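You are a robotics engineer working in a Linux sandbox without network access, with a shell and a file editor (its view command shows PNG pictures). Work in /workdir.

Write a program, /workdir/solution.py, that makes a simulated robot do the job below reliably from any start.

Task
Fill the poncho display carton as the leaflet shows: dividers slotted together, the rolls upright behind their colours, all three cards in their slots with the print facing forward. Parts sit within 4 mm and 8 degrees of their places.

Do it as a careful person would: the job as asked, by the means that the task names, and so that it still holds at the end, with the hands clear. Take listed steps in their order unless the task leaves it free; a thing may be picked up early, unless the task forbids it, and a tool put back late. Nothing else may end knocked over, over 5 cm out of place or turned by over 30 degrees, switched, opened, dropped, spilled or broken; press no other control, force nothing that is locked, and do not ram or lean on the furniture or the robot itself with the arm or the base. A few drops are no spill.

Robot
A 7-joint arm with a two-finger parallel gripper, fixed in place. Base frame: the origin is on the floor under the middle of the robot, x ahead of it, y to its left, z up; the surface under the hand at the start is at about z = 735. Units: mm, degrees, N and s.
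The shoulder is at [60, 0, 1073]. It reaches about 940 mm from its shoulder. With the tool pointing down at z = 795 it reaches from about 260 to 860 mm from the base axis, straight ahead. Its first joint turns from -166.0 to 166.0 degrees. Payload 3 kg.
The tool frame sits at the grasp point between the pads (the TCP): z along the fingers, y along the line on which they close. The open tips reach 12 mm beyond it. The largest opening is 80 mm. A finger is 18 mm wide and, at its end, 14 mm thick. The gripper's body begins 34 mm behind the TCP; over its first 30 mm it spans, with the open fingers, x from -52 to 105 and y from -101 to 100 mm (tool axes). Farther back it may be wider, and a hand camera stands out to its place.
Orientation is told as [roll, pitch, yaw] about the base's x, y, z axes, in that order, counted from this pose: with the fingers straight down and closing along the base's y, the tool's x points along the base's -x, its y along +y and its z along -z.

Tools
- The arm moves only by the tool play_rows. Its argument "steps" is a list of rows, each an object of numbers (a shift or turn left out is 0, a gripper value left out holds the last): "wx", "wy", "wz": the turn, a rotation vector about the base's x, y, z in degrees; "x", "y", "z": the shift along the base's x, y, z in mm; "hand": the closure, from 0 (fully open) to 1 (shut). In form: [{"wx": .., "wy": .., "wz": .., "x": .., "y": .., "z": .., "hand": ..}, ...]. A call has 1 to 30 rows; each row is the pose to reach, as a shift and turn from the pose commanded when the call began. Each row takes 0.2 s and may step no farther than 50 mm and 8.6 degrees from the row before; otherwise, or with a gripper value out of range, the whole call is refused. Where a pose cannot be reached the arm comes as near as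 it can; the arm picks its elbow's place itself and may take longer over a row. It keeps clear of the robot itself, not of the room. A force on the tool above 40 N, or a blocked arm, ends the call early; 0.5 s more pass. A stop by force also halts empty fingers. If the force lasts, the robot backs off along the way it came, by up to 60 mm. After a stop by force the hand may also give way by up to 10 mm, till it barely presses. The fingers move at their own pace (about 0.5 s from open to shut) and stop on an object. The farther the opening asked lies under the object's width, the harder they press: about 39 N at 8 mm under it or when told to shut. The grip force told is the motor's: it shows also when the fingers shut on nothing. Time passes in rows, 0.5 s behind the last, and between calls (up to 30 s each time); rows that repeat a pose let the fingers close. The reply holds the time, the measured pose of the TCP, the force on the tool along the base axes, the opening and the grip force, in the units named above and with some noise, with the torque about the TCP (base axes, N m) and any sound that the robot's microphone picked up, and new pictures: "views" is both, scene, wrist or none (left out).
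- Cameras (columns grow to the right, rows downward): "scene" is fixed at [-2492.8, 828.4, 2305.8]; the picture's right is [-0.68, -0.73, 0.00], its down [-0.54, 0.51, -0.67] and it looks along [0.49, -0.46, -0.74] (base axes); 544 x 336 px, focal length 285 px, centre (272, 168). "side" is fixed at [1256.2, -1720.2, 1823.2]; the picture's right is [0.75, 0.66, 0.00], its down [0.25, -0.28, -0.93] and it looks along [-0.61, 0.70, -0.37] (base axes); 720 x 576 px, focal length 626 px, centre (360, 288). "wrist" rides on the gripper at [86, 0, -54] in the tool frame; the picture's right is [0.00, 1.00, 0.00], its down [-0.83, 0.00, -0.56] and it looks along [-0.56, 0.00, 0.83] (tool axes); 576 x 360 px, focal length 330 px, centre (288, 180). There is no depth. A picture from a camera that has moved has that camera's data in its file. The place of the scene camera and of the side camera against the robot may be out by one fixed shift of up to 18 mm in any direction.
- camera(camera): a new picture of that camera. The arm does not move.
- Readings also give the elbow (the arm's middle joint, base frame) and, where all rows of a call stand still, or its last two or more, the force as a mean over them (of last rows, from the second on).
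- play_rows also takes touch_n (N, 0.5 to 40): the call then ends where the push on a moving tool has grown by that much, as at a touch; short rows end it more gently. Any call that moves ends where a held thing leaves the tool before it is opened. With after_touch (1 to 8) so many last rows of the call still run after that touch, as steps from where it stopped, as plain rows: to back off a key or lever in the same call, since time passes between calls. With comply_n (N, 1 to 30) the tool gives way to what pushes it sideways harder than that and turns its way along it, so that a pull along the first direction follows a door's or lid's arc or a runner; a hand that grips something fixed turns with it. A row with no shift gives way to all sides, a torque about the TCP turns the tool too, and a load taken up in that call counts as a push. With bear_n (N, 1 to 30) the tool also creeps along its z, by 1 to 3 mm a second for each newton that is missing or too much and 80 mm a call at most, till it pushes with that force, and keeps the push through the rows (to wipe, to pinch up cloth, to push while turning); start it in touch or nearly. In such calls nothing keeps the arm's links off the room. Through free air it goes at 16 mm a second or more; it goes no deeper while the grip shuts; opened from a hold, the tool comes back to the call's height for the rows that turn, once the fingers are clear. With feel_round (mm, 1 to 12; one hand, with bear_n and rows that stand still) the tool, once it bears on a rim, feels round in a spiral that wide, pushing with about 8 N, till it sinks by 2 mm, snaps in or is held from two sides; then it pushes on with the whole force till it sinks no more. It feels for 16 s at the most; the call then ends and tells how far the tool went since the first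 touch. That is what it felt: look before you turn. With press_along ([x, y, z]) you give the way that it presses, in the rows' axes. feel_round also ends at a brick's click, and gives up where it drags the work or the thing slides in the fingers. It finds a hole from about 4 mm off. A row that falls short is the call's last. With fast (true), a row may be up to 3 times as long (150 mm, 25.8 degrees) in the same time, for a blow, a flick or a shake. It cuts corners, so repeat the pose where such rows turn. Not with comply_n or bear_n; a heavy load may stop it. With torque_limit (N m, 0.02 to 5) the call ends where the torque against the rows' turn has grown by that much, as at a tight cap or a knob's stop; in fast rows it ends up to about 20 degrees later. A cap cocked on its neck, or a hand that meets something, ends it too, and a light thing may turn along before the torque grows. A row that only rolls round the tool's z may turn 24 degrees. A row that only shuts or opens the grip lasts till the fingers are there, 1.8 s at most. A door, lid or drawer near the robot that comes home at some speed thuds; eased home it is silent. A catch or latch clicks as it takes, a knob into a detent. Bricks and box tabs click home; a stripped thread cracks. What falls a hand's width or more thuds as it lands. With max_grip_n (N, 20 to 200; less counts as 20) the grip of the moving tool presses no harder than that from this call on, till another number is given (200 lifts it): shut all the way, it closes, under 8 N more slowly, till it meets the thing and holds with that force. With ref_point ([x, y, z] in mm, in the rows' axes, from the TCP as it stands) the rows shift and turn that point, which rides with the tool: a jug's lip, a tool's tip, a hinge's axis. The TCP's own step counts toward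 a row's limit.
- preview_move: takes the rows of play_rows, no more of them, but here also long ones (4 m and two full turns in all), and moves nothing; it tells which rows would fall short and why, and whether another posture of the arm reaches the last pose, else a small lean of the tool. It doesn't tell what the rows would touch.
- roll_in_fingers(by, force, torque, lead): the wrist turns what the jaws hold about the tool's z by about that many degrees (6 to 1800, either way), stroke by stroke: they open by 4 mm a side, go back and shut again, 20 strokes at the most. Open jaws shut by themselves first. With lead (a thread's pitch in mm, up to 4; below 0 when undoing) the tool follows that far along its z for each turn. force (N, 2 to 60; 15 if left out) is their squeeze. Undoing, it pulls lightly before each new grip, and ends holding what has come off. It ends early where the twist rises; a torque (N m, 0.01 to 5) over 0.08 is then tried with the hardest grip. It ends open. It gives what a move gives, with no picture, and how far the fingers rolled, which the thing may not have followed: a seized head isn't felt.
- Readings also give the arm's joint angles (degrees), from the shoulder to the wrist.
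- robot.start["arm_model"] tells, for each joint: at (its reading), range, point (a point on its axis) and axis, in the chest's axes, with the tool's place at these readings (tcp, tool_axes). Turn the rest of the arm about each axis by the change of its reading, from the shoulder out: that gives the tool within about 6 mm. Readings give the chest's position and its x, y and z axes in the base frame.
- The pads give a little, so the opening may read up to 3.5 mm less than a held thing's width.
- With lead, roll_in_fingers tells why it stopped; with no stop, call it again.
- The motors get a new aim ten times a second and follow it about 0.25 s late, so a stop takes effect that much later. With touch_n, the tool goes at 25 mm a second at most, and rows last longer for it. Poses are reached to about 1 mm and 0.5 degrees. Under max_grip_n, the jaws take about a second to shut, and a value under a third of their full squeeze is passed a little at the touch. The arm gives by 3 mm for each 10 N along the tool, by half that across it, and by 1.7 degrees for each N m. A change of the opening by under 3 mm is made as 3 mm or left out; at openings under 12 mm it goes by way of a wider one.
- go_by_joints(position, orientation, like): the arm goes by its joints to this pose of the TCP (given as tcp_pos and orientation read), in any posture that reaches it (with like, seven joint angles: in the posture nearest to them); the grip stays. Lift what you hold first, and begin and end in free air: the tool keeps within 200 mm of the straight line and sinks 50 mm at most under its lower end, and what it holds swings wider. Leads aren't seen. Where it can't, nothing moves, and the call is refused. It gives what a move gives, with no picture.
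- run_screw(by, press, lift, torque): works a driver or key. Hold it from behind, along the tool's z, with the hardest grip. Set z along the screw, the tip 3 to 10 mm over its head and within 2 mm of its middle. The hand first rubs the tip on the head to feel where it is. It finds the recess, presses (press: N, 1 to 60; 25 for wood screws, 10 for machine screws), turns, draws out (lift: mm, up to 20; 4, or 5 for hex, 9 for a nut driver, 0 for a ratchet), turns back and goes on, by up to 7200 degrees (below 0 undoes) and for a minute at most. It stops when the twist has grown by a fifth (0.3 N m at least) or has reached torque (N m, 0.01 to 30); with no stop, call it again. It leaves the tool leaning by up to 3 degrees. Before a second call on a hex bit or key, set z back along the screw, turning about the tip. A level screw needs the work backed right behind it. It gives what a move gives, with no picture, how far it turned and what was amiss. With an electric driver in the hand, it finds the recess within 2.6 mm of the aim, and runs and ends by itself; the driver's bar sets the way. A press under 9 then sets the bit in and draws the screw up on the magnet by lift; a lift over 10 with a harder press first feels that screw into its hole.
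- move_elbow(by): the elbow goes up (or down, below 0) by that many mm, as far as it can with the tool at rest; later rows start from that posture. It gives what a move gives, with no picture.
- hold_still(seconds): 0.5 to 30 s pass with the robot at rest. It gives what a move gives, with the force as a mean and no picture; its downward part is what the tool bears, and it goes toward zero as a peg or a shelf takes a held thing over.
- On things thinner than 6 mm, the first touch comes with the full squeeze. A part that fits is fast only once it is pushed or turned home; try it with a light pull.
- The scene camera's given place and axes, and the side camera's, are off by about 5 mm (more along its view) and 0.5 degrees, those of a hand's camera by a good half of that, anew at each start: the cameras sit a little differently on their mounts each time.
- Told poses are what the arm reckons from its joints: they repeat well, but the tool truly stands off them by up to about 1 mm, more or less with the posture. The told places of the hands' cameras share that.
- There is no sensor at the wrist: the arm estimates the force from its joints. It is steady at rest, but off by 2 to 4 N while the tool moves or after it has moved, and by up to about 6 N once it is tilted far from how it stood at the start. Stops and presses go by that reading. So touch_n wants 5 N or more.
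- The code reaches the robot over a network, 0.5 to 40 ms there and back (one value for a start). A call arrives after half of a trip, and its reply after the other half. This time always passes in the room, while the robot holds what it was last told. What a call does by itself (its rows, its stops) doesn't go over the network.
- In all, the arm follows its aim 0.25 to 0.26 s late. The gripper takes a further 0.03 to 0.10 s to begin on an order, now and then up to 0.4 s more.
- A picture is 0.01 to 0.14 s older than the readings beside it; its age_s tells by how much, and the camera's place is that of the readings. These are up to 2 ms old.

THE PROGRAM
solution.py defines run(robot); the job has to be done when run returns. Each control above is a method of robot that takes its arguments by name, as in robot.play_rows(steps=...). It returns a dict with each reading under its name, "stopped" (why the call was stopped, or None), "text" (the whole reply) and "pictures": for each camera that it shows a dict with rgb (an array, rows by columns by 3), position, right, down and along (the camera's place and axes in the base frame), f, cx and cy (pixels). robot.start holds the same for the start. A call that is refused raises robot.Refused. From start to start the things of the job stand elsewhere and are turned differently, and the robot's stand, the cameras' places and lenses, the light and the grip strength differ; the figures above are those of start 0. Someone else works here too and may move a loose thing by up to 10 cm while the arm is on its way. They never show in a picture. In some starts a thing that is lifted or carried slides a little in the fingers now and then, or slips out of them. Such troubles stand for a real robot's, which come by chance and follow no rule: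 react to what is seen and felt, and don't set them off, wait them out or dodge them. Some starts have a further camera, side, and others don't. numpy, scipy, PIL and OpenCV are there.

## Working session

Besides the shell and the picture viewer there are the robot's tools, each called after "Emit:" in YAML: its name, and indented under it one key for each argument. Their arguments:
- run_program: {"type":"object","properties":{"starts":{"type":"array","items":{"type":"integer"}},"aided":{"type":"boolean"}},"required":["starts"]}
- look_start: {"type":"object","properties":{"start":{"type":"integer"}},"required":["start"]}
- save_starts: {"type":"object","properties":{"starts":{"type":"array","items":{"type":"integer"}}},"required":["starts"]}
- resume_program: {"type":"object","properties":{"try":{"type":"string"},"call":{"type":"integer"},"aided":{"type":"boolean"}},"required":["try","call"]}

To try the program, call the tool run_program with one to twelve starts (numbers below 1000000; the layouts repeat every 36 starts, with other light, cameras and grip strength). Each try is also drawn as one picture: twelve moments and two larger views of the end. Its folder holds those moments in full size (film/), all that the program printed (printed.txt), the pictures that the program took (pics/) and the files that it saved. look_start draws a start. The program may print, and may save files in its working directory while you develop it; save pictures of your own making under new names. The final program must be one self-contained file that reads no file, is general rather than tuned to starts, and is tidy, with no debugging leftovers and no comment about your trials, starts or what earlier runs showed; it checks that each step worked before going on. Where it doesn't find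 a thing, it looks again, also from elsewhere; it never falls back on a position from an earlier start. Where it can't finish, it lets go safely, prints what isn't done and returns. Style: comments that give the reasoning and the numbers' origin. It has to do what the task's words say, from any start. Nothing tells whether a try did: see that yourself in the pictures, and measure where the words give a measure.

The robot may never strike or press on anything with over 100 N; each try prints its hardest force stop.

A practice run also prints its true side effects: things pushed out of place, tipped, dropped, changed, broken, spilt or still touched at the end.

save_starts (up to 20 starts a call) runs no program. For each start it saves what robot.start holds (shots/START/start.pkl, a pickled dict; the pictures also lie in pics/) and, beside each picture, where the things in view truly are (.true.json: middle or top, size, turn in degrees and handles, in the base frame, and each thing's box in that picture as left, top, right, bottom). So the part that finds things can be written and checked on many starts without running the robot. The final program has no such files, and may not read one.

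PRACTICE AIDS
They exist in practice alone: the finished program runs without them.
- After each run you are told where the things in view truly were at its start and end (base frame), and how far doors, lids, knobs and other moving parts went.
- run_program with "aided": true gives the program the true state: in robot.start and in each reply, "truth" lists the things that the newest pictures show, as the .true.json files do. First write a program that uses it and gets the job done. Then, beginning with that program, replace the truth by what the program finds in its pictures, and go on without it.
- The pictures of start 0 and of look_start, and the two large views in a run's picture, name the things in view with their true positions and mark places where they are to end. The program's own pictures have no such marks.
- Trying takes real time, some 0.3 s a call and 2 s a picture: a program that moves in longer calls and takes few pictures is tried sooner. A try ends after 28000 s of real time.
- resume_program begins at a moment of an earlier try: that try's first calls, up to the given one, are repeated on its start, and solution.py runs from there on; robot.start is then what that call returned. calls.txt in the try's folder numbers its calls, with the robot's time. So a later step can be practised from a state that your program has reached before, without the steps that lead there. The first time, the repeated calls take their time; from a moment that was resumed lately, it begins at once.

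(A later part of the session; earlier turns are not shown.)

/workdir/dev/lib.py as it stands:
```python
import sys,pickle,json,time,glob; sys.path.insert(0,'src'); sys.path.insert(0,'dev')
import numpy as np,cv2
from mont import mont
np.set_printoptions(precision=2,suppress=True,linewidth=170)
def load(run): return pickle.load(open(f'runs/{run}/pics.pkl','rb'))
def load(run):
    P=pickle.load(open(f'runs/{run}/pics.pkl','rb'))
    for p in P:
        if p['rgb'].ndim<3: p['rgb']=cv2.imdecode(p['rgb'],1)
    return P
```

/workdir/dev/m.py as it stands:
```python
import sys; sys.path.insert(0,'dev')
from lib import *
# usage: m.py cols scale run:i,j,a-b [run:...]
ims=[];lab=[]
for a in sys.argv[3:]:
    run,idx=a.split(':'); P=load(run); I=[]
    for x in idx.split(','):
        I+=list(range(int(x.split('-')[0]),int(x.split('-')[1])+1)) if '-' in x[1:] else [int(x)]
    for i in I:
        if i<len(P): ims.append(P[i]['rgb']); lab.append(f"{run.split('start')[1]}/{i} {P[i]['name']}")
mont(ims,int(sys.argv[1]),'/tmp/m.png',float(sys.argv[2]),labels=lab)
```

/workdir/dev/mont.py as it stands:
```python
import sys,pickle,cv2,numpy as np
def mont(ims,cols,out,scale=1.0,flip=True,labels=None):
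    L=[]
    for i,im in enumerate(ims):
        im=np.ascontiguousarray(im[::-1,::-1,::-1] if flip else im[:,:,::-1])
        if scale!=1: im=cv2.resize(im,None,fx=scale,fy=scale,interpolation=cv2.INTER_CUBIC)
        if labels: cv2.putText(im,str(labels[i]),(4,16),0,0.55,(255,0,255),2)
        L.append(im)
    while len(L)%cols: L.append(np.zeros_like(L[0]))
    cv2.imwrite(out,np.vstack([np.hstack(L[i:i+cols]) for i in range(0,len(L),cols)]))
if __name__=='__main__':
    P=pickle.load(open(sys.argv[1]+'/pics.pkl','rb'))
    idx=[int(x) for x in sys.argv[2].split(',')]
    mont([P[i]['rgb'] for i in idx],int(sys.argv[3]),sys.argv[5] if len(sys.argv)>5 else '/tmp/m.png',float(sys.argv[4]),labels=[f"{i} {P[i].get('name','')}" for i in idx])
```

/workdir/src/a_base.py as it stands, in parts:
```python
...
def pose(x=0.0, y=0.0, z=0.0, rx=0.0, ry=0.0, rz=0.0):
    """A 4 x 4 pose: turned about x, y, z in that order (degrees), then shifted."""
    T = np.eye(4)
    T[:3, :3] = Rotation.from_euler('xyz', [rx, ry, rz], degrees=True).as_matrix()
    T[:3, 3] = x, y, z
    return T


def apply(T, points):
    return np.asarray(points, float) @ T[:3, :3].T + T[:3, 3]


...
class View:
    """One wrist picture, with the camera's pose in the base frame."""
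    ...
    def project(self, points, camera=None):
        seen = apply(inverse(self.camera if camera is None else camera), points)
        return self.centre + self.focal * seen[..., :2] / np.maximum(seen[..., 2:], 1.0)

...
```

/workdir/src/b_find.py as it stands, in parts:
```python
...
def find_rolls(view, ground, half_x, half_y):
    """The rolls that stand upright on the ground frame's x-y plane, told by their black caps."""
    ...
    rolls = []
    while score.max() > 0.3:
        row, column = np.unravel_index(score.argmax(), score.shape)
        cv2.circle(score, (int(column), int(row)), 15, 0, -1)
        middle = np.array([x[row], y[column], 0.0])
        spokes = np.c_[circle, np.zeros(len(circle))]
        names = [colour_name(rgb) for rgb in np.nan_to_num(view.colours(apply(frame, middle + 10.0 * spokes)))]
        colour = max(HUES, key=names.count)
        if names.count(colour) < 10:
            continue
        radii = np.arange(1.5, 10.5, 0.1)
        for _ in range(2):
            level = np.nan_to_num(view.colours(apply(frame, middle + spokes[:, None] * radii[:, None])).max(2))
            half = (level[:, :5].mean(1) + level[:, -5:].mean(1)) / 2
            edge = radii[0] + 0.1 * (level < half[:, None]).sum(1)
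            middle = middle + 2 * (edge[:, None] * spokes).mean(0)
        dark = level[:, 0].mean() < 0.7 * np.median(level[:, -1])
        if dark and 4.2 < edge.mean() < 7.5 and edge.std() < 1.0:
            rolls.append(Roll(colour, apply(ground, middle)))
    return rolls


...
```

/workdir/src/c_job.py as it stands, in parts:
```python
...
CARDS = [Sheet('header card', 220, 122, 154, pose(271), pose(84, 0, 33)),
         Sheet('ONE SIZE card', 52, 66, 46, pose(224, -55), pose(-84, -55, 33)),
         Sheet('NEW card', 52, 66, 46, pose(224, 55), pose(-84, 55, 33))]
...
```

```bash
cd /workdir && grep -n -B8 -A3 "ROLL MOVED" runs/013_start7/log.txt | cut -c1-200 | head -30; grep -n -B4 -A1 "ROLL MOVED" runs/013_start16/log.txt | cut -c1-200 | head -8; echo; sed -n '/grip header/,$p' runs/013_start13/log.txt | cut -c1-220 | head -50
```

```text
375-## placed green True -0.25
376-319 t=496.2 fit_roll/let_go/set_jaws {'max_grip_n': 200} p=[  0.26 -79.72  81.75] F=[-0.5, 0.9, 1.2] w=53.6 g=0.1 q3=4.2
377-320 t=497.3 fit_roll/let_go  p=[ -0.17 -79.44 116.65] F=[1.0, -0.5, -1.3] w=53.6 g=0.1 q3=4.7
378-321 t=498.2 fit_roll/take_roll/set_jaws {'max_grip_n': 200} p=[ -0.09 -79.51 116.75] F=[0.9, -0.5, -1.1] w=59.6 g=0.1 q3=4.7
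379-322 t=499.3 fit_roll/take_roll/go  p=[ -0.73 -79.58 230.45] F=[0.2, 0.5, 0.4] w=59.6 g=0.1 q3=6.0
380-323 t=501.0 fit_roll/take_roll/go/swing  p=[  91.15 -353.72  229.45] F=[0.7, 0.0, -0.7] w=59.6 g=0.0 q3=10.2
381-324 t=502.1 fit_roll/take_roll/go  p=[  91.72 -353.29  162.65] F=[-0.9, -0.4, 0.0] w=59.6 g=0.1 q3=10.1
382-325 t=503.0 fit_roll/take_roll/look  p=[  91.72 -353.15  162.75] F=[-0.2, -1.3, 0.9] w=59.6 g=0.0 q3=10.1 PIC 68
383:## ROLL MOVED green [840.61 338.11 746.35]
384-## TROUBLE green roll the green roll has been moved
385-326 t=503.9 look  p=[  91.72 -353.15  162.65] F=[-0.2, -1.2, 0.9] w=59.6 g=0.0 q3=10.1 PIC 69
386-327 t=505.0 let_go  p=[  91.71 -352.73  197.75] F=[0.6, -1.3, -0.7] w=59.6 g=0.0 q3=10.2
--
388-329 t=506.8 survey_rolls/look_at/go  p=[  91.51 -353.36  230.25] F=[-0.1, 0.3, -1.0] w=79.7 g=0.0 q3=10.4
389-330 t=508.4 survey_rolls/look_at/go/swing  p=[ -90.11 -270.15  353.55] F=[-0.3, 0.6, -1.0] w=79.7 g=0.0 q3=-10.3
390-331 t=509.3 survey_rolls/look_at/look  p=[ -89.76 -270.07  353.55] F=[-0.2, -0.1, 0.0] w=79.7 g=0.0 q3=-10.3 PIC 70
391-## rolls 1 filled 11
392-332 t=510.3 fit_roll/take_roll/set_jaws {'max_grip_n': 200} p=[ -89.62 -270.22  353.65] F=[-0.1, 0.3, -0.6] w=59.6 g=0.0 q3=-10.2
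393-333 t=511.9 fit_roll/take_roll/go/swing  p=[  91.64 -352.51  230.15] F=[-2.0, 0.9, -0.8] w=59.6 g=0.2 q3=10.0
394-334 t=513.0 fit_roll/take_roll/go  p=[  91.43 -352.73  163.05] F=[0.3, -1.1, -0.9] w=59.6 g=0.1 q3=9.9
395-335 t=513.9 fit_roll/take_roll/look  p=[  91.36 -352.8   162.95] F=[0.1, -1.2, -0.8] w=59.6 g=0.0 q3=9.9 PIC 71
396:## ROLL MOVED green [840.29 338.23 746.35]
397-## TROUBLE green roll the green roll has been moved
398-336 t=514.8 look  p=[  91.29 -352.73  162.95] F=[0.2, -1.5, -0.8] w=59.6 g=0.0 q3=9.9 PIC 72
399-337 t=515.9 let_go  p=[  91.22 -352.52  197.85] F=[1.3, -0.4, -0.4] w=59.6 g=0.1 q3=10.1
--
401-339 t=517.5 survey_rolls/look_at/go  p=[  91.22 -353.08  228.15] F=[0.1, 0.0, -0.5] w=79.7 g=0.0 q3=10.2
402-340 t=519.1 survey_rolls/look_at/go/swing  p=[ -88.77 -269.93  353.35] F=[1.7, 0.4, -0.5] w=79.7 g=0.0 q3=-10.8
403-341 t=520.0 survey_rolls/look_at/look  p=[ -89.69 -269.72  353.45] F=[0.7, 1.3, 0.5] w=79.7 g=0.0 q3=-10.8 PIC 73
404-## rolls 1 filled 11
422-360 t=551.3 fit_roll/take_roll/go  p=[ -0.79 -78.93 229.71] F=[1.1, -1.7, -0.6] w=59.6 g=0.0 q3=5.1
423-361 t=552.8 fit_roll/take_roll/go/swing  p=[  79.76 -360.61  229.91] F=[0.1, -2.0, 1.2] w=59.6 g=0.0 q3=13.4
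424-362 t=553.9 fit_roll/take_roll/go  p=[  80.11 -359.83  158.01] F=[1.3, -2.0, 1.3] w=59.6 g=0.0 q3=13.3
425-363 t=554.8 fit_roll/take_roll/look  p=[  80.18 -359.76  158.21] F=[1.3, -2.0, 1.5] w=59.6 g=0.1 q3=13.3 PIC 73
426:## ROLL MOVED green [879.82 293.87 746.19]
427-## TROUBLE green roll the green roll has been moved
--
435-370 t=562.4 fit_roll/take_roll/set_jaws {'max_grip_n': 200} p=[ -89.24 -269.97  353.21] F=[1.1, -2.5, -0.8] w=59.6 g=0.1 q3=-7.7

## grip header card 15 90 -2.50 30
342 t=530.0 fit_sheet/take_sheet/set_jaws {'max_grip_n': 200} p=[ 39.64 268.25 283.04] F=[1.0, 0.3, 2.3] w=42.8 g=0.0 q3=-2.0
343 t=533.1 fit_sheet/take_sheet/go/swing  p=[109.6  227.66 230.64] F=[0.7, -1.2, -0.8] w=42.8 g=0.0 q3=12.6
344 t=534.0 fit_sheet/take_sheet/go  p=[109.82 227.31 172.84] F=[0.4, -1.1, 2.0] w=42.8 g=0.1 q3=9.6
345 t=537.3 fit_sheet/take_sheet {'touch_n': 8} p=[111.9  245.07 110.14] F=[-2.0, -0.9, 1.8] w=42.8 g=0.1 q3=9.7
346 t=538.2 fit_sheet/take_sheet/grasp/set_jaws {'max_grip_n': 40} p=[111.69 245.   109.74] F=[-0.4, -0.8, 1.6] w=3.0 g=38.1 q3=9.7
347 t=539.2 fit_sheet/take_sheet/look  p=[111.69 245.   109.74] F=[-0.4, -0.7, 1.8] w=3.0 g=38.1 q3=9.7 PIC 72
348 t=540.3 fit_sheet/take_sheet  p=[111.48 244.78 125.04] F=[-0.5, -2.6, 0.3] w=3.0 g=37.9 q3=9.8
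349 t=541.2 fit_sheet/take_sheet  p=[110.56 244.28 149.94] F=[1.9, -0.9, -0.2] w=3.0 g=37.5 q3=10.0
350 t=542.5 fit_sheet/insert_sheet/check_carton/look_at/go  p=[ 97.03 237.56 271.84] F=[-0.5, -1.4, -1.9] w=3.0 g=37.7 q3=11.1
351 t=544.8 fit_sheet/insert_sheet/check_carton/look_at/go/swing  p=[  0.09 -82.78 272.34] F=[0.9, 0.2, -0.1] w=3.0 g=38.3 q3=3.5
352 t=545.6 fit_sheet/insert_sheet/check_carton/look_at/go  p=[ -0.26 -82.72 256.84] F=[0.2, -2.1, 0.7] w=3.0 g=38.4 q3=3.6
353 t=546.5 fit_sheet/insert_sheet/check_carton/look_at/look  p=[ -0.26 -82.72 256.74] F=[1.2, -1.5, 1.0] w=3.0 g=38.5 q3=3.6 PIC 73
## track 10 [-0.1   0.07] -0.08
354 t=548.1 fit_sheet/insert_sheet/enter_card/go/swing  p=[108.73 -28.52 272.24] F=[0.3, -2.4, -3.2] w=3.0 g=37.8 q3=19.4
355 t=548.9 fit_sheet/insert_sheet/enter_card/go  p=[109.16 -29.08 263.44] F=[0.8, -1.8, 0.1] w=3.0 g=37.9 q3=19.3
356 t=549.8 fit_sheet/insert_sheet/enter_card/look  p=[109.02 -29.08 263.34] F=[0.7, -1.7, 0.3] w=3.0 g=38.0 q3=19.3 PIC 74
## track 0 [ 0.36 -0.  ] 0.11
357 t=550.9 fit_sheet/insert_sheet/enter_card  p=[ 84.1  -34.16 189.34] F=[1.3, -2.6, 0.4] w=3.0 g=38.1 q3=21.1
358 t=551.8 fit_sheet/insert_sheet/enter_card/look  p=[ 83.89 -35.36 189.24] F=[2.3, -2.7, -0.7] w=3.0 g=38.1 q3=21.0 PIC 75
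359 t=554.6 fit_sheet/insert_sheet/enter_card {'touch_n': 6} p=[ 83.96 -35.57 169.84] F=[0.4, -2.0, 2.8] w=3.0 g=37.8 q3=20.9
## entry header card 0 True [-0.49 -0.43 -5.28]
360 t=555.5 fit_sheet/insert_sheet/enter_card/look  p=[ 84.04 -35.64 170.24] F=[0.1, -1.9, 2.9] w=3.0 g=37.9 q3=20.9 PIC 76
361 t=557.2 fit_sheet/insert_sheet/enter_card {'touch_n': 9} p=[ 84.93 -31.61 165.24] F=[2.5, -4.1, 6.9] w=3.0 g=38.3 q3=19.8
362 t=558.6 fit_sheet/insert_sheet {'touch_n': 9} p=[ 85.73 -34.64 161.64] F=[1.6, -1.6, 1.7] w=3.0 g=38.4 q3=20.0 STOP: stopped in row 4: touch
## seated header card -6 True 18.77 [1.6, -1.6, 1.7]
363 t=559.5 fit_sheet/insert_sheet/look  p=[ 85.52 -34.71 161.44] F=[1.6, -1.8, 1.3] w=3.0 g=38.0 q3=20.0 PIC 77
## MISSED header card
364 t=560.4 fit_sheet/insert_sheet/look  p=[ 85.52 -34.71 161.44] F=[1.2, -1.5, 1.5] w=3.0 g=37.9 q3=20.1 PIC 78
365 t=562.0 fit_sheet/insert_sheet  p=[ 85.45 -34.93 192.44] F=[1.0, -2.4, -0.9] w=3.0 g=37.9 q3=20.5
366 t=562.9 fit_sheet/insert_sheet/level_on_mat/go  p=[ 85.51 -33.86 272.04] F=[0.5, -1.8, -0.7] w=3.0 g=37.7 q3=21.7
367 t=565.1 fit_sheet/insert_sheet/level_on_mat/go/swing  p=[-147.88  -27.11  271.74] F=[0.4, -1.4, -1.1] w=3.0 g=37.8 q3=-2.0
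368 t=566.6 fit_sheet/insert_sheet/level_on_mat/go  p=[-147.52  -27.18  139.64] F=[1.8, 0.1, -0.4] w=3.0 g=38.0 q3=0.2
369 t=569.8 fit_sheet/insert_sheet/level_on_mat {'touch_n': 12} p=[-147.38  -27.04  110.64] F=[-0.2, -0.8, 1.5] w=3.0 g=37.8 q3=1.5 STOP: stopped in row 13 touch
## levelled 0.77
370 t=571.3 fit_sheet/insert_sheet/check_carton/look_at/go  p=[-147.87  -27.54  271.64] F=[1.1, 0.3, -2.1] w=3.0 g=38.1 q3=0.8
371 t=572.9 fit_sheet/insert_sheet/check_carton/look_at/go/swing  p=[  0.15 -82.64 271.44] F=[-0.4, -1.1, -1.1] w=3.0 g=37.9 q3=-0.6
372 t=573.6 fit_sheet/insert_sheet/check_carton/look_at/go  p=[  0.29 -82.5  257.44] F=[0.8, -1.9, -1.9] w=3.0 g=37.9 q3=-0.5
373 t=574.5 fit_sheet/insert_sheet/check_carton/look_at/look  p=[  0.29 -82.5  257.24] F=[0.0, -1.6, -1.6] w=3.0 g=37.9 q3=-0.5 PIC 79
## track 10 [0.34 0.27] -0.01
374 t=576.2 fit_sheet/insert_sheet/enter_card/go/swing  p=[108.83 -29.67 272.44] F=[0.9, -2.7, -1.4] w=3.0 g=38.1 q3=17.9
375 t=576.9 fit_sheet/insert_sheet/enter_card/go  p=[109.25 -28.96 263.44] F=[1.6, -0.4, -0.5] w=3.0 g=37.5 q3=17.9
376 t=577.9 fit_sheet/insert_sheet/enter_card/look  p=[109.18 -28.89 263.74] F=[1.7, -0.4, -0.4] w=3.0 g=37.7 q3=17.9 PIC 80
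## track 0 [0.14 0.  ] 0.17
377 t=579.0 fit_sheet/insert_sheet/enter_card  p=[ 84.08 -35.51 189.64] F=[0.0, -2.7, -0.8] w=3.0 g=37.8 q3=19.7
378 t=579.9 fit_sheet/insert_sheet/enter_card/look  p=[ 84.15 -35.44 190.04] F=[-0.2, -2.6, -1.1] w=3.0 g=37.6 q3=19.7 PIC 81
379 t=582.7 fit_sheet/insert_sheet/enter_card {'touch_n': 6} p=[ 84.22 -34.94 170.64] F=[1.8, -2.1, 1.1] w=3.0 g=38.0 q3=19.6
## entry header card 0 True [ 0.19  0.44 -5.33]
380 t=583.6 fit_sheet/insert_sheet/enter_card/look  p=[ 84.22 -34.94 170.64] F=[1.7, -1.8, 1.2] w=3.0 g=38.2 q3=19.6 PIC 82
381 t=585.3 fit_sheet/insert_sheet/enter_card {'touch_n': 9} p=[ 84.71 -31.9  165.64] F=[2.7, -5.2, 6.9] w=3.0 g=37.6 q3=18.4
```

```bash
cd /workdir && python3 dev/m.py 3 0.9 013_start7:68 013_start16:73 013_start13:73-77,82,83
```

```text
(no output)
```

View /tmp/m.png

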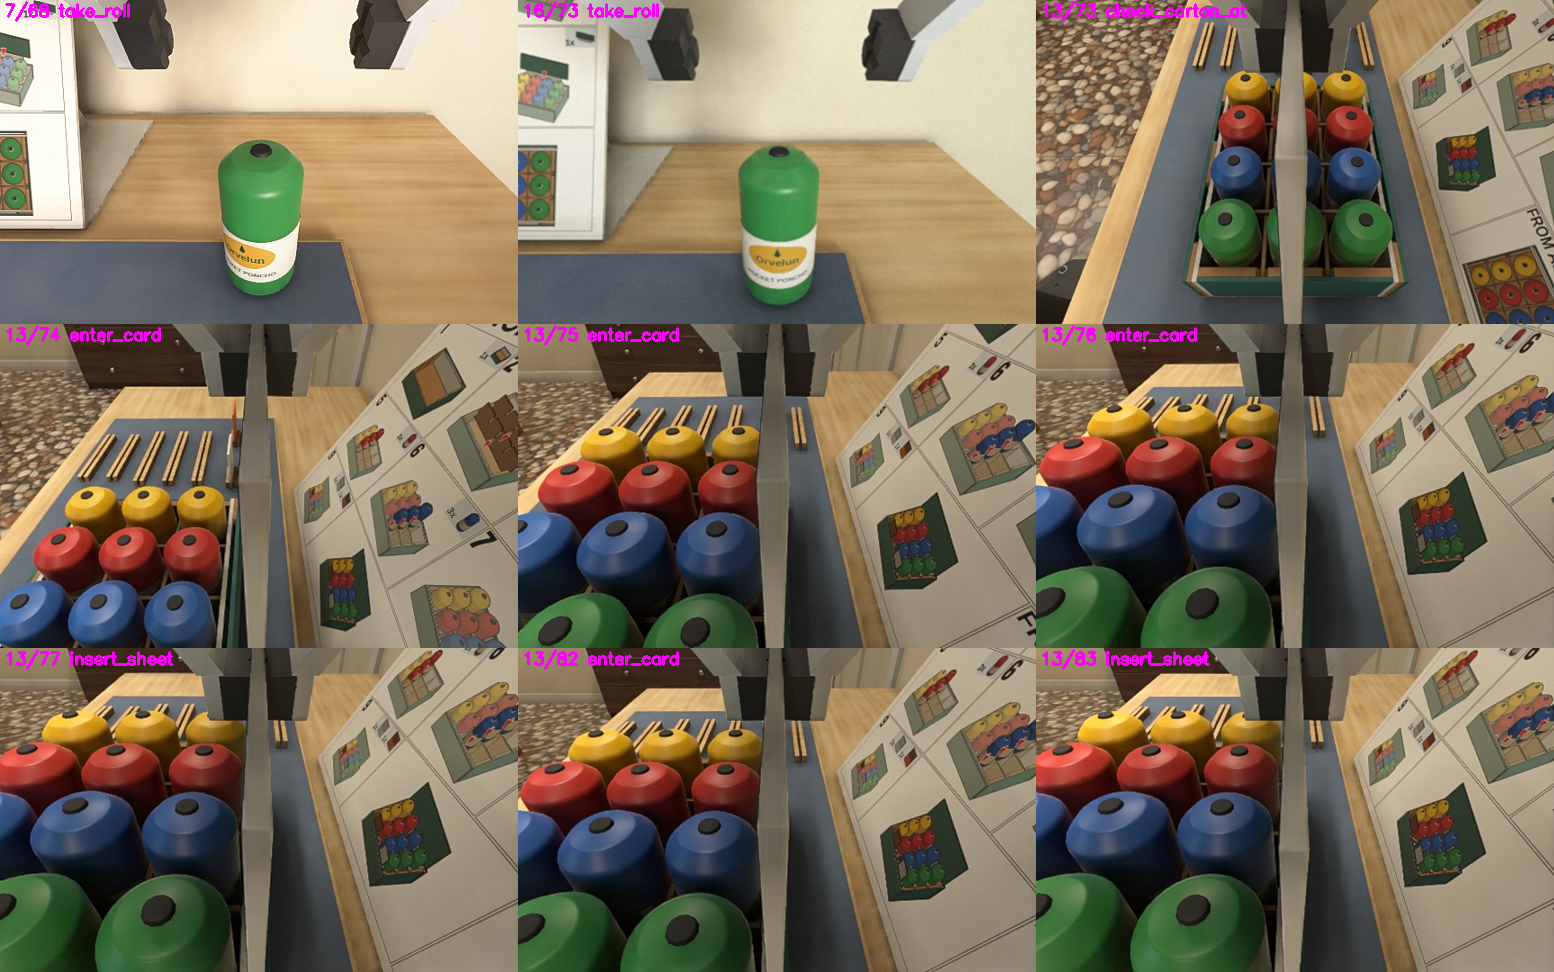

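```bash
cd /workdir && cat > dev/hdr.py <<'E'
import sys; sys.path.insert(0,'dev')
from lib import *
def log(*a): pass
exec(open('src/a_base.py').read()); exec(open('src/b_find.py').read()); exec(open('src/c_job.py').read())
import re
ims=[];lab=[]
for run in sys.argv[1:]:
    P=load(run); L=open(f'runs/{run}/log.txt').read()
    m=re.search(r'PIC (\d+)\n## sheet header card \[(.*?)\] (\S+)',L)
    if not m: continue
    p=P[int(m[1])]; sh=np.array(m[2].split(),float)
    r=np.array(re.search(r'## rack \[(.*?)\]',L)[1].split(),float)
    b0=[q for q in P if q['name']=='find_rack' or 'find_rack' in q['who']][0]['bench']
    rack=b0@pose(-155,275)@pose(*r)@pose(0.5)
    v=View(p,p['tool'],p['mount'])
    top=rack@CARDS[0].stand@pose(z=122)
    im=cv2.resize(p['rgb'],None,fx=2,fy=2,interpolation=cv2.INTER_CUBIC)
    for s,c in ((np.zeros(3),(0,255,255)),(sh,(255,0,0))):
        for y in (-110,110):
            for z in (0,-20,-90):
                q=v.project(apply(top,s+[-1.5,y,z]))*2+0.5
                cv2.circle(im,(int(q[0]),int(q[1])),3,c,1)
    print(run,sh,m[3],r)
    ims.append(im); lab.append(run)
mont(ims,2,'/tmp/m.png',0.8,labels=lab)
E
python3 dev/hdr.py 013_start3 013_start13 013_start19 013_start35
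```

```text
013_start3 [-6.5  -7.68  0.  ] 0.33 [0.22 0.62 0.  ]
013_start13 [-5.15 -4.21  0.  ] 0.53 [-0.18  0.01  0.  ]
013_start19 [ 1.36 -0.53  0.  ] 0.49 [-0.56 -0.31  0.  ]
013_start35 [ 2.33 -2.    0.  ] 0.40 [ 0.21 -0.11  0.  ]
```

View /tmp/m.png

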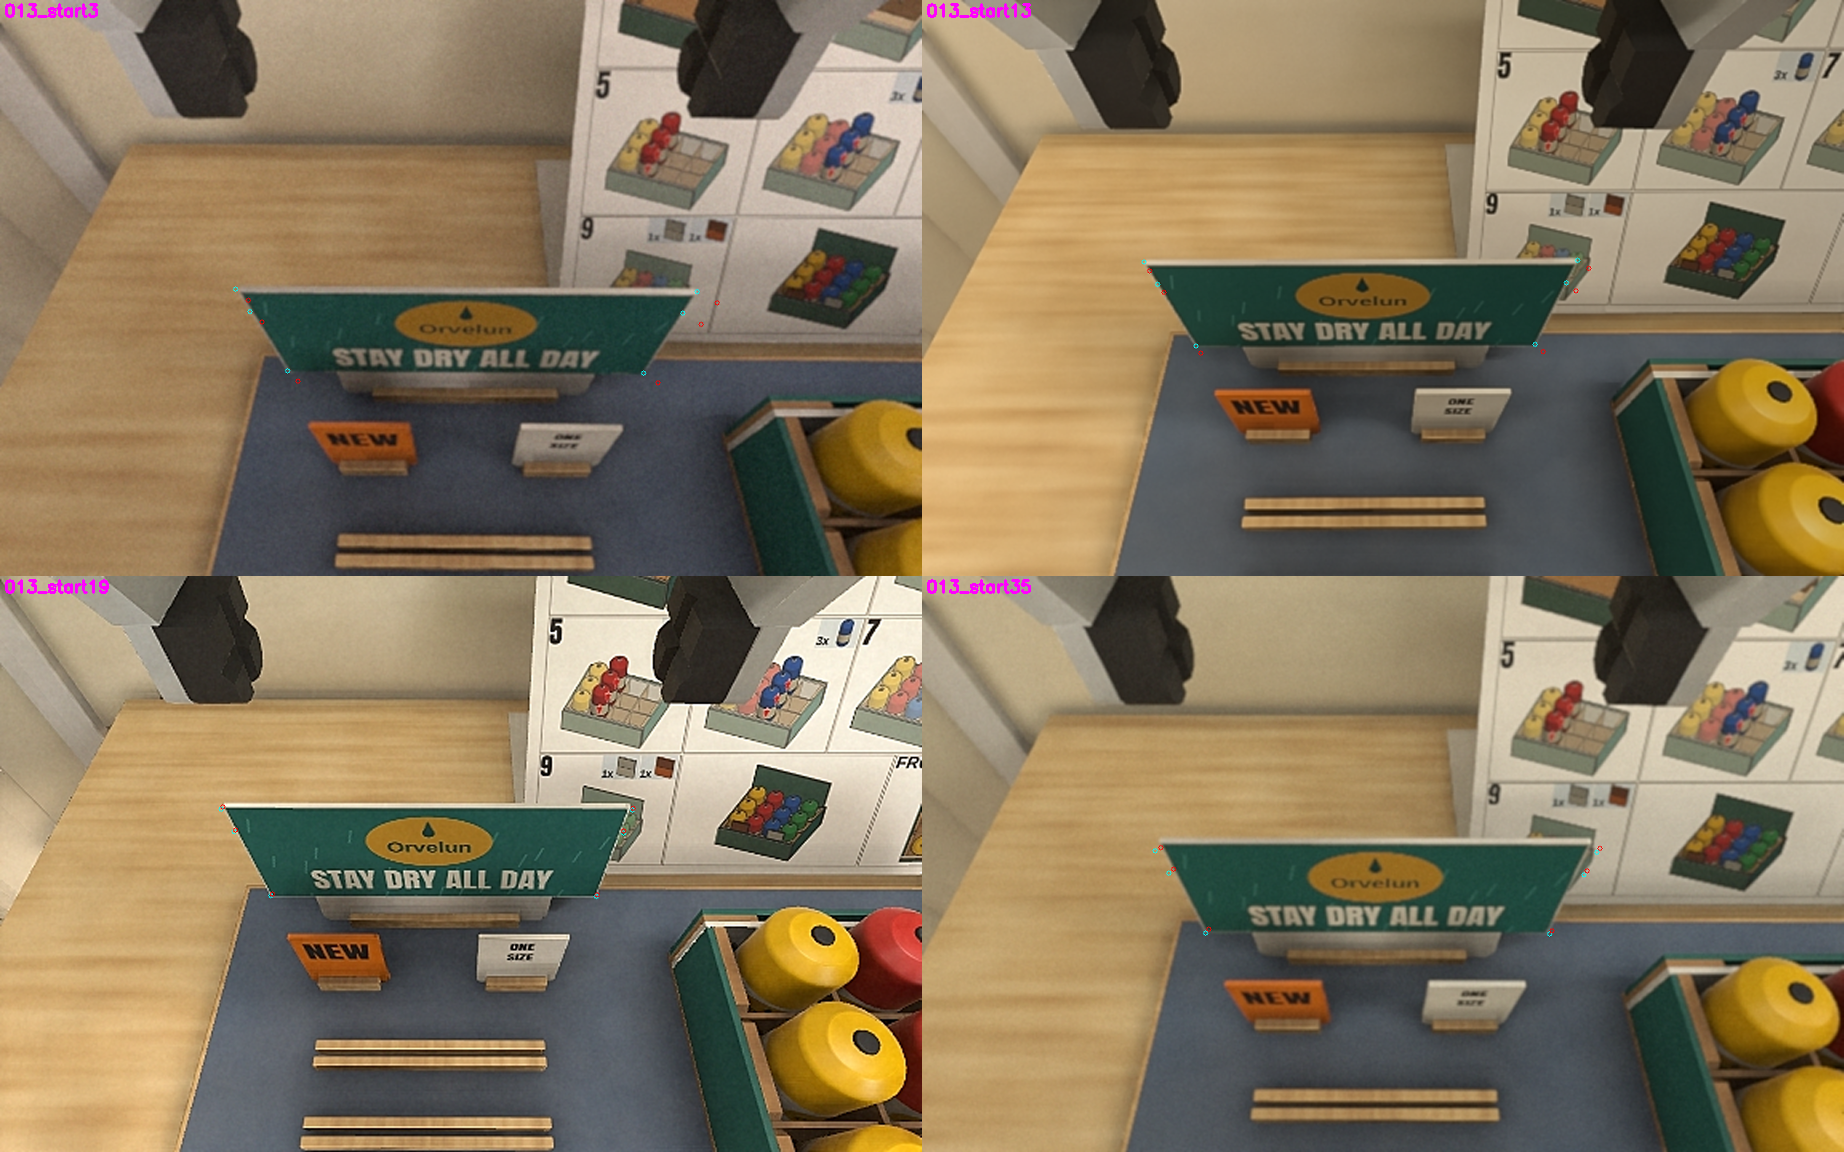

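```bash
cd /workdir && sed -n '/grip header/,$p' runs/013_start19/log.txt | cut -c1-200 | head -34; tail -3 runs/013_start19/calls.txt | cut -c1-600; sed -n '/grip ONE/,$p' runs/013_start35/log.txt | cut -c1-200 | grep -v "look_at" | head -24
```

```text
## grip header card 24 -90 -2.50 96
360 t=549.0 fit_sheet/take_sheet/set_jaws {'max_grip_n': 200} p=[ 22.13 259.3  283.34] F=[1.3, -0.3, -0.7] w=42.9 g=0.0 q3=-2.2
361 t=551.2 fit_sheet/take_sheet/go/swing  p=[110.96 154.32 230.54] F=[0.0, -0.6, -0.8] w=42.9 g=0.1 q3=-9.2
362 t=552.1 fit_sheet/take_sheet/go  p=[111.45 154.26 169.34] F=[0.7, -1.0, -0.2] w=42.9 g=0.1 q3=-8.1
363 t=555.5 fit_sheet/take_sheet {'touch_n': 8} p=[113.48 180.71 110.54] F=[0.7, 0.2, -0.2] w=42.9 g=0.1 q3=-6.8
364 t=556.4 fit_sheet/take_sheet/grasp/set_jaws {'max_grip_n': 40} p=[113.13 180.64 110.24] F=[0.3, -0.3, -0.8] w=3.1 g=42.6 q3=-6.8
365 t=557.3 fit_sheet/take_sheet/look  p=[113.06 180.57 110.24] F=[0.2, -0.5, -0.7] w=3.1 g=43.2 q3=-6.8 PIC 74
366 t=558.4 fit_sheet/take_sheet  p=[112.91 181.13 126.04] F=[0.9, 0.6, -2.1] w=3.1 g=42.8 q3=-6.9
367 t=559.3 fit_sheet/take_sheet  p=[111.36 180.84 149.74] F=[1.1, -1.5, -1.7] w=3.1 g=42.8 q3=-7.1
368 t=560.6 fit_sheet/insert_sheet/check_carton/look_at/go  p=[102.46 177.28 271.54] F=[0.2, 0.9, -1.8] w=3.1 g=42.8 q3=-7.4
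## Traceback (most recent call last):
  File "solution.py", line 856, in run
    try: _run(_Spy(robot))
         ~~~~^^^^^^^^^^^^^
  File "solution.py", line 820, in run
    Job(robot).do()
    ~~~~~~~~~~~~~^^
  File "solution.py", line 801, in do
    self.fit_roll(part) if isinstance(part, Cell) else self.fit_sheet(part)
                                                       ~~~~~~~~~~~~~~^^^^^^
  File "solution.py", line 695, in fit_sheet
    short = self.insert_sheet(sheet, self.take_sheet(sheet, self.find_sheet(sheet)))
  File "solution.py", line 664, in insert_sheet
    self.check_carton(90 + heading(sheet.seat))
    ~~~~~~~~~~~~~~~~~^^^^^^^^^^^^^^^^^^^^^^^^^^
  File "solution.py", line 539, in check_carton
    view = self.look_at((0, 0, RIM), yaw, distance, pitch)
  File "solution.py", line 486, in look_at
    self.go(looking_at(apply(self.bench, point), heading(self.bench) + yaw, distance, pitch))
    ~~~~~~~^^^^^^^^^^^^^^^^^^^^^^^^^^^^^^^^^^^^^^^^^^^^^^^^^^^^^^^^^^^^^^^^^^^^^^^^^^^^^^^^^^
  File "solution.py", line 480, in go
    if not arm.swing(high):
           ~~~~~~~~~^^^^^^
  File "solution.py", line 165, in swing
366 558.4 s play_rows
367 559.3 s play_rows
368 560.6 s play_rows
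## grip ONE SIZE card 0 90 0.00 0
375 t=576.9 fit_sheet/take_sheet/set_jaws {'max_grip_n': 200} p=[ 12.99 224.3  227.17] F=[2.1, 0.3, 1.1] w=31.2 g=0.0 q3=-1.6
376 t=579.7 fit_sheet/take_sheet/go/swing  p=[ 72.95 224.21 229.47] F=[0.3, -0.6, -0.5] w=31.2 g=0.0 q3=3.3
377 t=580.8 fit_sheet/take_sheet/go  p=[ 72.67 223.51 122.87] F=[-0.1, 0.2, -0.8] w=31.2 g=0.0 q3=3.9
378 t=584.1 fit_sheet/take_sheet {'touch_n': 8} p=[ 72.95 223.93  57.47] F=[0.8, -0.7, 1.1] w=31.2 g=0.0 q3=2.2
379 t=585.0 fit_sheet/take_sheet/grasp/set_jaws {'max_grip_n': 40} p=[ 72.25 224.35  57.67] F=[0.1, -1.9, 0.5] w=3.2 g=28.5 q3=2.3
380 t=586.0 fit_sheet/take_sheet/look  p=[ 72.39 224.35  57.57] F=[-0.1, -1.7, 0.4] w=3.2 g=27.6 q3=2.4 PIC 81
381 t=587.1 fit_sheet/take_sheet  p=[ 72.88 223.58  73.67] F=[-0.6, -2.1, -0.5] w=3.2 g=28.2 q3=2.4
382 t=588.0 fit_sheet/take_sheet  p=[ 72.74 224.28  98.87] F=[1.0, -1.1, -0.1] w=3.2 g=28.5 q3=2.7
## track 12 [-0.22  1.73] -0.07
386 t=593.8 fit_sheet/insert_sheet/enter_card/go/swing  p=[-109.33  -54.14  230.57] F=[1.1, 1.3, -0.4] w=3.2 g=29.0 q3=-0.8
387 t=594.5 fit_sheet/insert_sheet/enter_card/go  p=[-109.89  -54.7   210.57] F=[1.5, 0.2, 0.4] w=3.2 g=27.7 q3=-0.7
388 t=595.5 fit_sheet/insert_sheet/enter_card/look  p=[-109.68  -54.63  211.07] F=[1.5, 0.1, 0.3] w=3.2 g=27.9 q3=-0.7 PIC 83
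## track 11 [-0.45  0.02] 0.08
389 t=596.6 fit_sheet/insert_sheet/enter_card  p=[-83.93 -60.98 137.27] F=[1.1, 0.1, 2.3] w=3.2 g=27.8 q3=0.8
390 t=597.5 fit_sheet/insert_sheet/enter_card/look  p=[-84.14 -61.33 136.77] F=[2.0, -0.1, 2.3] w=3.2 g=28.2 q3=0.8 PIC 84
391 t=600.2 fit_sheet/insert_sheet/enter_card {'touch_n': 6} p=[-83.93 -60.98 117.07] F=[1.0, 0.6, 1.6] w=3.2 g=28.0 q3=1.5
## entry ONE SIZE card 0 True [ 0.17  0.26 -5.74]
392 t=601.2 fit_sheet/insert_sheet/enter_card/look  p=[-83.86 -60.91 117.17] F=[0.8, 0.4, 1.3] w=3.2 g=27.5 q3=1.5 PIC 85
393 t=602.9 fit_sheet/insert_sheet/enter_card {'touch_n': 9} p=[-83.99 -54.68 108.67] F=[0.7, 0.4, -0.1] w=3.2 g=27.9 q3=-2.2
394 t=603.6 fit_sheet/insert_sheet {'touch_n': 9} p=[-83.99 -54.54 105.07] F=[-0.7, -1.2, 0.7] w=3.2 g=27.8 q3=-2.1
## seated ONE SIZE card 15 False 14.50 [-0.7, -1.2, 0.7]
395 t=604.5 fit_sheet/insert_sheet/look  p=[-83.99 -54.54 105.17] F=[-0.5, -1.0, 0.6] w=3.2 g=28.0 q3=-2.1 PIC 86
396 t=605.5 fit_sheet/let_go/set_jaws {'max_grip_n': 200} p=[-83.99 -54.54 105.17] F=[-0.7, -1.1, 0.6] w=14.0 g=0.0 q3=-2.1
```

```bash
cd /workdir && cat > /tmp/t.py <<'E'
import sys; sys.path.insert(0,'dev')
from lib import *
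def log(*a): pass
exec(open('src/a_base.py').read()); s=open('src/b_find.py').read().replace("        if dark and 4.2","        print('   ',colour,middle,dark,edge.mean(),edge.std())\n        if dark and 4.2").replace("        if names.count(colour) < 10:","        print('  n',names.count(colour))\n        if names.count(colour) < 10:"); exec(s)
for run,i,pl in (('013_start7',68,[840.61,338.11,746.35]),('013_start16',73,[879.82,293.87,746.19])):
    p=load(run)[i]; v=View(p,p['tool'],p['mount'])
    d=v.camera[:3,3]-(np.array(pl)+[0,0,98]); print(run,'elev',np.degrees(np.arctan2(d[2],np.hypot(*d[:2]))),np.linalg.norm(d))
    print(find_rolls(v,pose(*pl),8,8)); print([t['centre'] for t in p['truth'] if 'roll' in t['name']] if isinstance(p['truth'],list) else p['truth'])
E
python3 /tmp/t.py; python3 dev/m.py 2 1.4 013_start35:-2,-1
```

```text
013_start7 elev 33.72887388849167 148.35736490334514
  n 8
[]
[[450.0, 561.0, 800.0], [413.0, 524.0, 800.0], [489.0, 599.0, 800.0], [487.0, 524.0, 800.0], [451.0, 486.0, 800.0], [526.0, 560.0, 800.0], [487.0, 448.0, 800.0], [562.0, 523.0, 800.0], [525.0, 486.0, 800.0], [840.0, 338.0, 796.0], [600.0, 486.0, 800.0]]
013_start16 elev 26.025947473933268 158.34437505001003
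  n 8
[]
[[487.0, 523.0, 800.0], [449.0, 487.0, 800.0], [524.0, 560.0, 800.0], [523.0, 485.0, 800.0], [486.0, 448.0, 800.0], [561.0, 522.0, 800.0], [522.0, 410.0, 800.0], [599.0, 485.0, 800.0], [561.0, 448.0, 800.0], [880.0, 294.0, 796.0], [636.0, 447.0, 800.0]]
```

View /tmp/m.png

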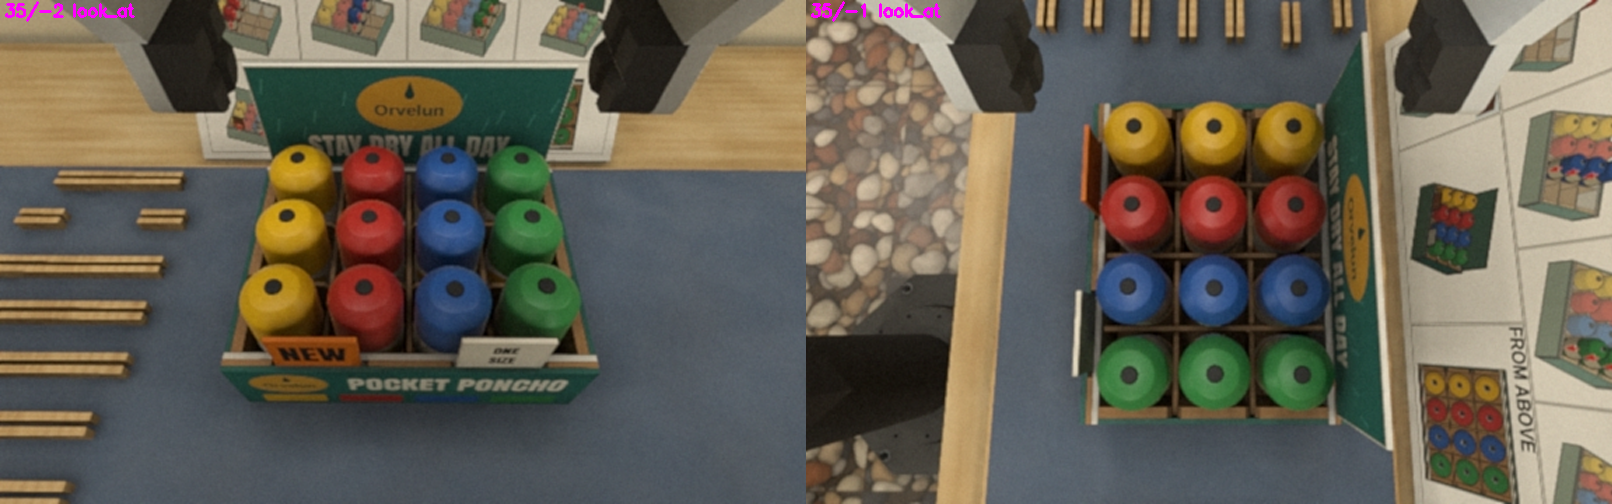

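```bash
cd /workdir && cat > dev/moved.py <<'E'
import sys; sys.path.insert(0,'dev')
from lib import *
import os
# things that changed place while the hand was not on them
for d in [x for a in sys.argv[1:] for x in sorted(glob.glob(f'runs/{a}*'),key=lambda x:int(x.split('start')[1]))]:
    run=d.split('/')[-1]; P=pickle.load(open(d+'/pics.pkl','rb')); last={}; out=[]
    n=int(run.split('start')[1]); 
    for f in glob.glob(f'shots/{n%36}/pics/*.true.json'):
        t=json.load(open(f)); t=t if isinstance(t,list) else t.get('things',[])
        for x in t: last[x['name']]=(np.array(x['centre']),-1)
    for i,p in enumerate(P):
        for x in p.get('truth') or []:
            c=np.array(x['centre']); k=x['name']
            if k in last and np.linalg.norm(c-last[k][0])>6 and abs(c[2]-last[k][0][2])<3 and c[2]<799 and np.linalg.norm(c-p['tool'][:3,3])>60: out.append(f"{k} {last[k][1]}->{i} {c-last[k][0]}")
            last[k]=(c,i)
    print(run,len(last),out[:6])
E
python3 dev/moved.py 012 013; ls shots | wc -l; python3 -c "
import json,glob
t=json.load(open(glob.glob('/workdir/shots/3/pics/*side.true.json')[0] if glob.glob('/workdir/shots/3/pics/*side.true.json') else glob.glob('/workdir/shots/3/pics/*.true.json')[0])); print(str(t)[:900])"
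```

```text
012_start1 6 ['long divider -1->0 [-31. -30.   0.]', 'long divider 0->0 [31. 30.  0.]', 'short divider -1->0 [-61. -61.   0.]', 'short divider 0->0 [31. 30.  0.]', 'short divider 0->0 [30. 31.  0.]', 'yellow poncho roll -1->0 [ 116. -116.    0.]']
012_start2 6 ['long divider -1->0 [-30. -31.   0.]', 'long divider 0->0 [30. 31.  0.]', 'short divider -1->0 [-60. -61.   0.]', 'short divider 0->0 [30. 31.  0.]', 'short divider 0->0 [30. 30.  0.]', 'yellow poncho roll -1->0 [ 116. -116.    0.]']
012_start3 6 ['long divider -1->0 [-30. -31.   0.]', 'long divider 0->0 [30. 31.  0.]', 'short divider -1->0 [-60. -61.   0.]', 'short divider 0->0 [30. 31.  0.]', 'short divider 0->0 [30. 30.  0.]', 'yellow poncho roll -1->0 [ 121. -107.    0.]']
012_start4 6 ['long divider -1->0 [-31. -30.   0.]', 'long divider 0->0 [31. 30.  0.]', 'short divider -1->0 [-61. -61.   0.]', 'short divider 0->0 [30. 30.  0.]', 'short divider 0->0 [31. 31.  0.]', 'yellow poncho roll -1->0 [ 116. -116.    0.]']
012_start5 6 ['long divider -1->0 [-31. -30.   0.]', 'long divider 0->0 [31. 30.  0.]', 'short divider -1->0 [-61. -61.   0.]', 'short divider 0->0 [30. 30.  0.]', 'short divider 0->0 [31. 31.  0.]', 'yellow poncho roll -1->0 [ 135. -125.    0.]']
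012_start6 6 ['long divider -1->0 [-31. -30.   0.]', 'long divider 0->0 [31. 30.  0.]', 'short divider -1->0 [-61. -60.   0.]', 'short divider 0->0 [30. 30.  0.]', 'short divider 0->0 [31. 30.  0.]', 'yellow poncho roll -1->0 [ 127. -122.    0.]']
013_start3 6 ['long divider -1->0 [-30. -31.   0.]', 'long divider 0->0 [30. 31.  0.]', 'short divider -1->0 [-60. -61.   0.]', 'short divider 0->0 [30. 31.  0.]', 'short divider 0->0 [30. 30.  0.]', 'yellow poncho roll -1->0 [ 121. -107.    0.]']
013_start7 6 ['long divider -1->0 [-30. -31.   0.]', 'long divider 0->0 [30. 31.  0.]', 'short divider -1->0 [-61. -61.   0.]', 'short divider 0->0 [31. 31.  0.]', 'short divider 0->0 [30. 30.  0.]', 'yellow poncho roll -1->0 [ 116. -116.    0.]']
013_start13 6 ['long divider -1->0 [-31. -30.   0.]', 'long divider 0->0 [31. 30.  0.]', 'short divider -1->0 [-61. -60.   0.]', 'short divider 0->0 [31. 30.  0.]', 'short divider 0->0 [30. 30.  0.]', 'yellow poncho roll -1->0 [ 116. -115.    0.]']
013_start16 6 ['long divider -1->0 [-30. -30.   0.]', 'long divider 0->0 [30. 30.  0.]', 'short divider -1->0 [-61. -61.   0.]', 'short divider 0->0 [30. 30.  0.]', 'short divider 0->0 [31. 31.  0.]', 'yellow poncho roll -1->0 [ 107. -130.    0.]']
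013_start19 6 ['long divider -1->0 [-31. -30.   0.]', 'long divider 0->0 [31. 30.  0.]', 'short divider -1->0 [-61. -60.   0.]', 'short divider 0->0 [30. 30.  0.]', 'short divider 0->0 [31. 30.  0.]', 'yellow poncho roll -1->0 [ 116. -116.    0.]']
013_start35 6 ['long divider -1->0 [-30. -30.   0.]', 'long divider 0->0 [30. 30.  0.]', 'short divider -1->0 [-60. -60.   0.]', 'short divider 0->0 [30. 30.  0.]', 'short divider 0->0 [30. 30.  0.]', 'yellow poncho roll -1->0 [ 116. -116.    0.]']
40
{'time_s': 0.0, 'things': [{'name': 'long divider', 'centre': [131.0, 590.0, 774.0], 'size': [221.0, 3.0, 56.0], 'yaw': -45.0, 'tilt': 0, 'foot_top_z': [746.0, 802.0], 'box': [164, 307, 183, 335]}, {'name': 'long divider', 'centre': [161.0, 621.0, 774.0], 'size': [221.0, 3.0, 56.0], 'yaw': -45.0, 'tilt': 0, 'foot_top_z': [746.0, 802.0], 'box': [156, 310, 175, 339]}, {'name': 'short divider', 'centre': [192.0, 651.0, 774.0], 'size': [154.0, 3.0, 56.0], 'yaw': -45.0, 'tilt': 0, 'foot_top_z': [746.0, 802.0], 'box': [150, 316, 164, 339]}, {'name': 'short divider', 'centre': [222.0, 682.0, 774.0], 'size': [154.0, 3.0, 56.0], 'yaw': -45.0, 'tilt': 0, 'foot_top_z': [746.0, 802.0], 'box': [142, 320, 156, 343]}, {'name': 'short divider', 'centre': [252.0, 712.0, 774.0], 'size': [154.0, 3.0, 56.0], 'yaw': -45.0, 'tilt': 0, 'foot_top_z': [746.0, 802.0], 'box': [134, 324, 148, 347]}, {'name': 'yello
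```

```bash
cd /workdir && cat > dev/moved.py <<'E'
import sys; sys.path.insert(0,'dev')
from lib import *
# things that stand on the mat at a place where none of their kind stood at the start
for d in [x for a in sys.argv[1:] for x in sorted(glob.glob(f'runs/{a}*'),key=lambda x:int(x.split('start')[1]))]:
    run=d.split('/')[-1]; P=pickle.load(open(d+'/pics.pkl','rb')); known=[]; out=[]
    n=int(run.split('start')[1]); 
    for f in glob.glob(f'shots/{n%36}/pics/*.true.json'):
        known+=[(x['name'],np.array(x['centre'])) for x in json.load(open(f))['things']]
    for i,p in enumerate(P):
        for x in p.get('truth') or []:
            c=np.array(x['centre']); k=x['name']
            if c[2]<(799 if 'roll' in k else 777) and np.linalg.norm(c-p['tool'][:3,3])>60 and not any(a==k and np.linalg.norm(b-c)<5 for a,b in known):
                out.append(f"{i}:{k[:6]} {c} d={min(np.linalg.norm(b-c) for a,b in known if a==k):.0f}"); known.append((k,c))
    print(run,out[:6])
E
python3 dev/moved.py 012 013
```

```text
012_start1 []
012_start2 []
012_start3 []
012_start4 []
012_start5 []
012_start6 []
013_start3 []
013_start7 []
013_start13 []
013_start16 ['52:red po [576. 244. 796.] d=74']
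013_start19 ['69:green  [507. 314. 796.] d=112']
013_start35 []
```

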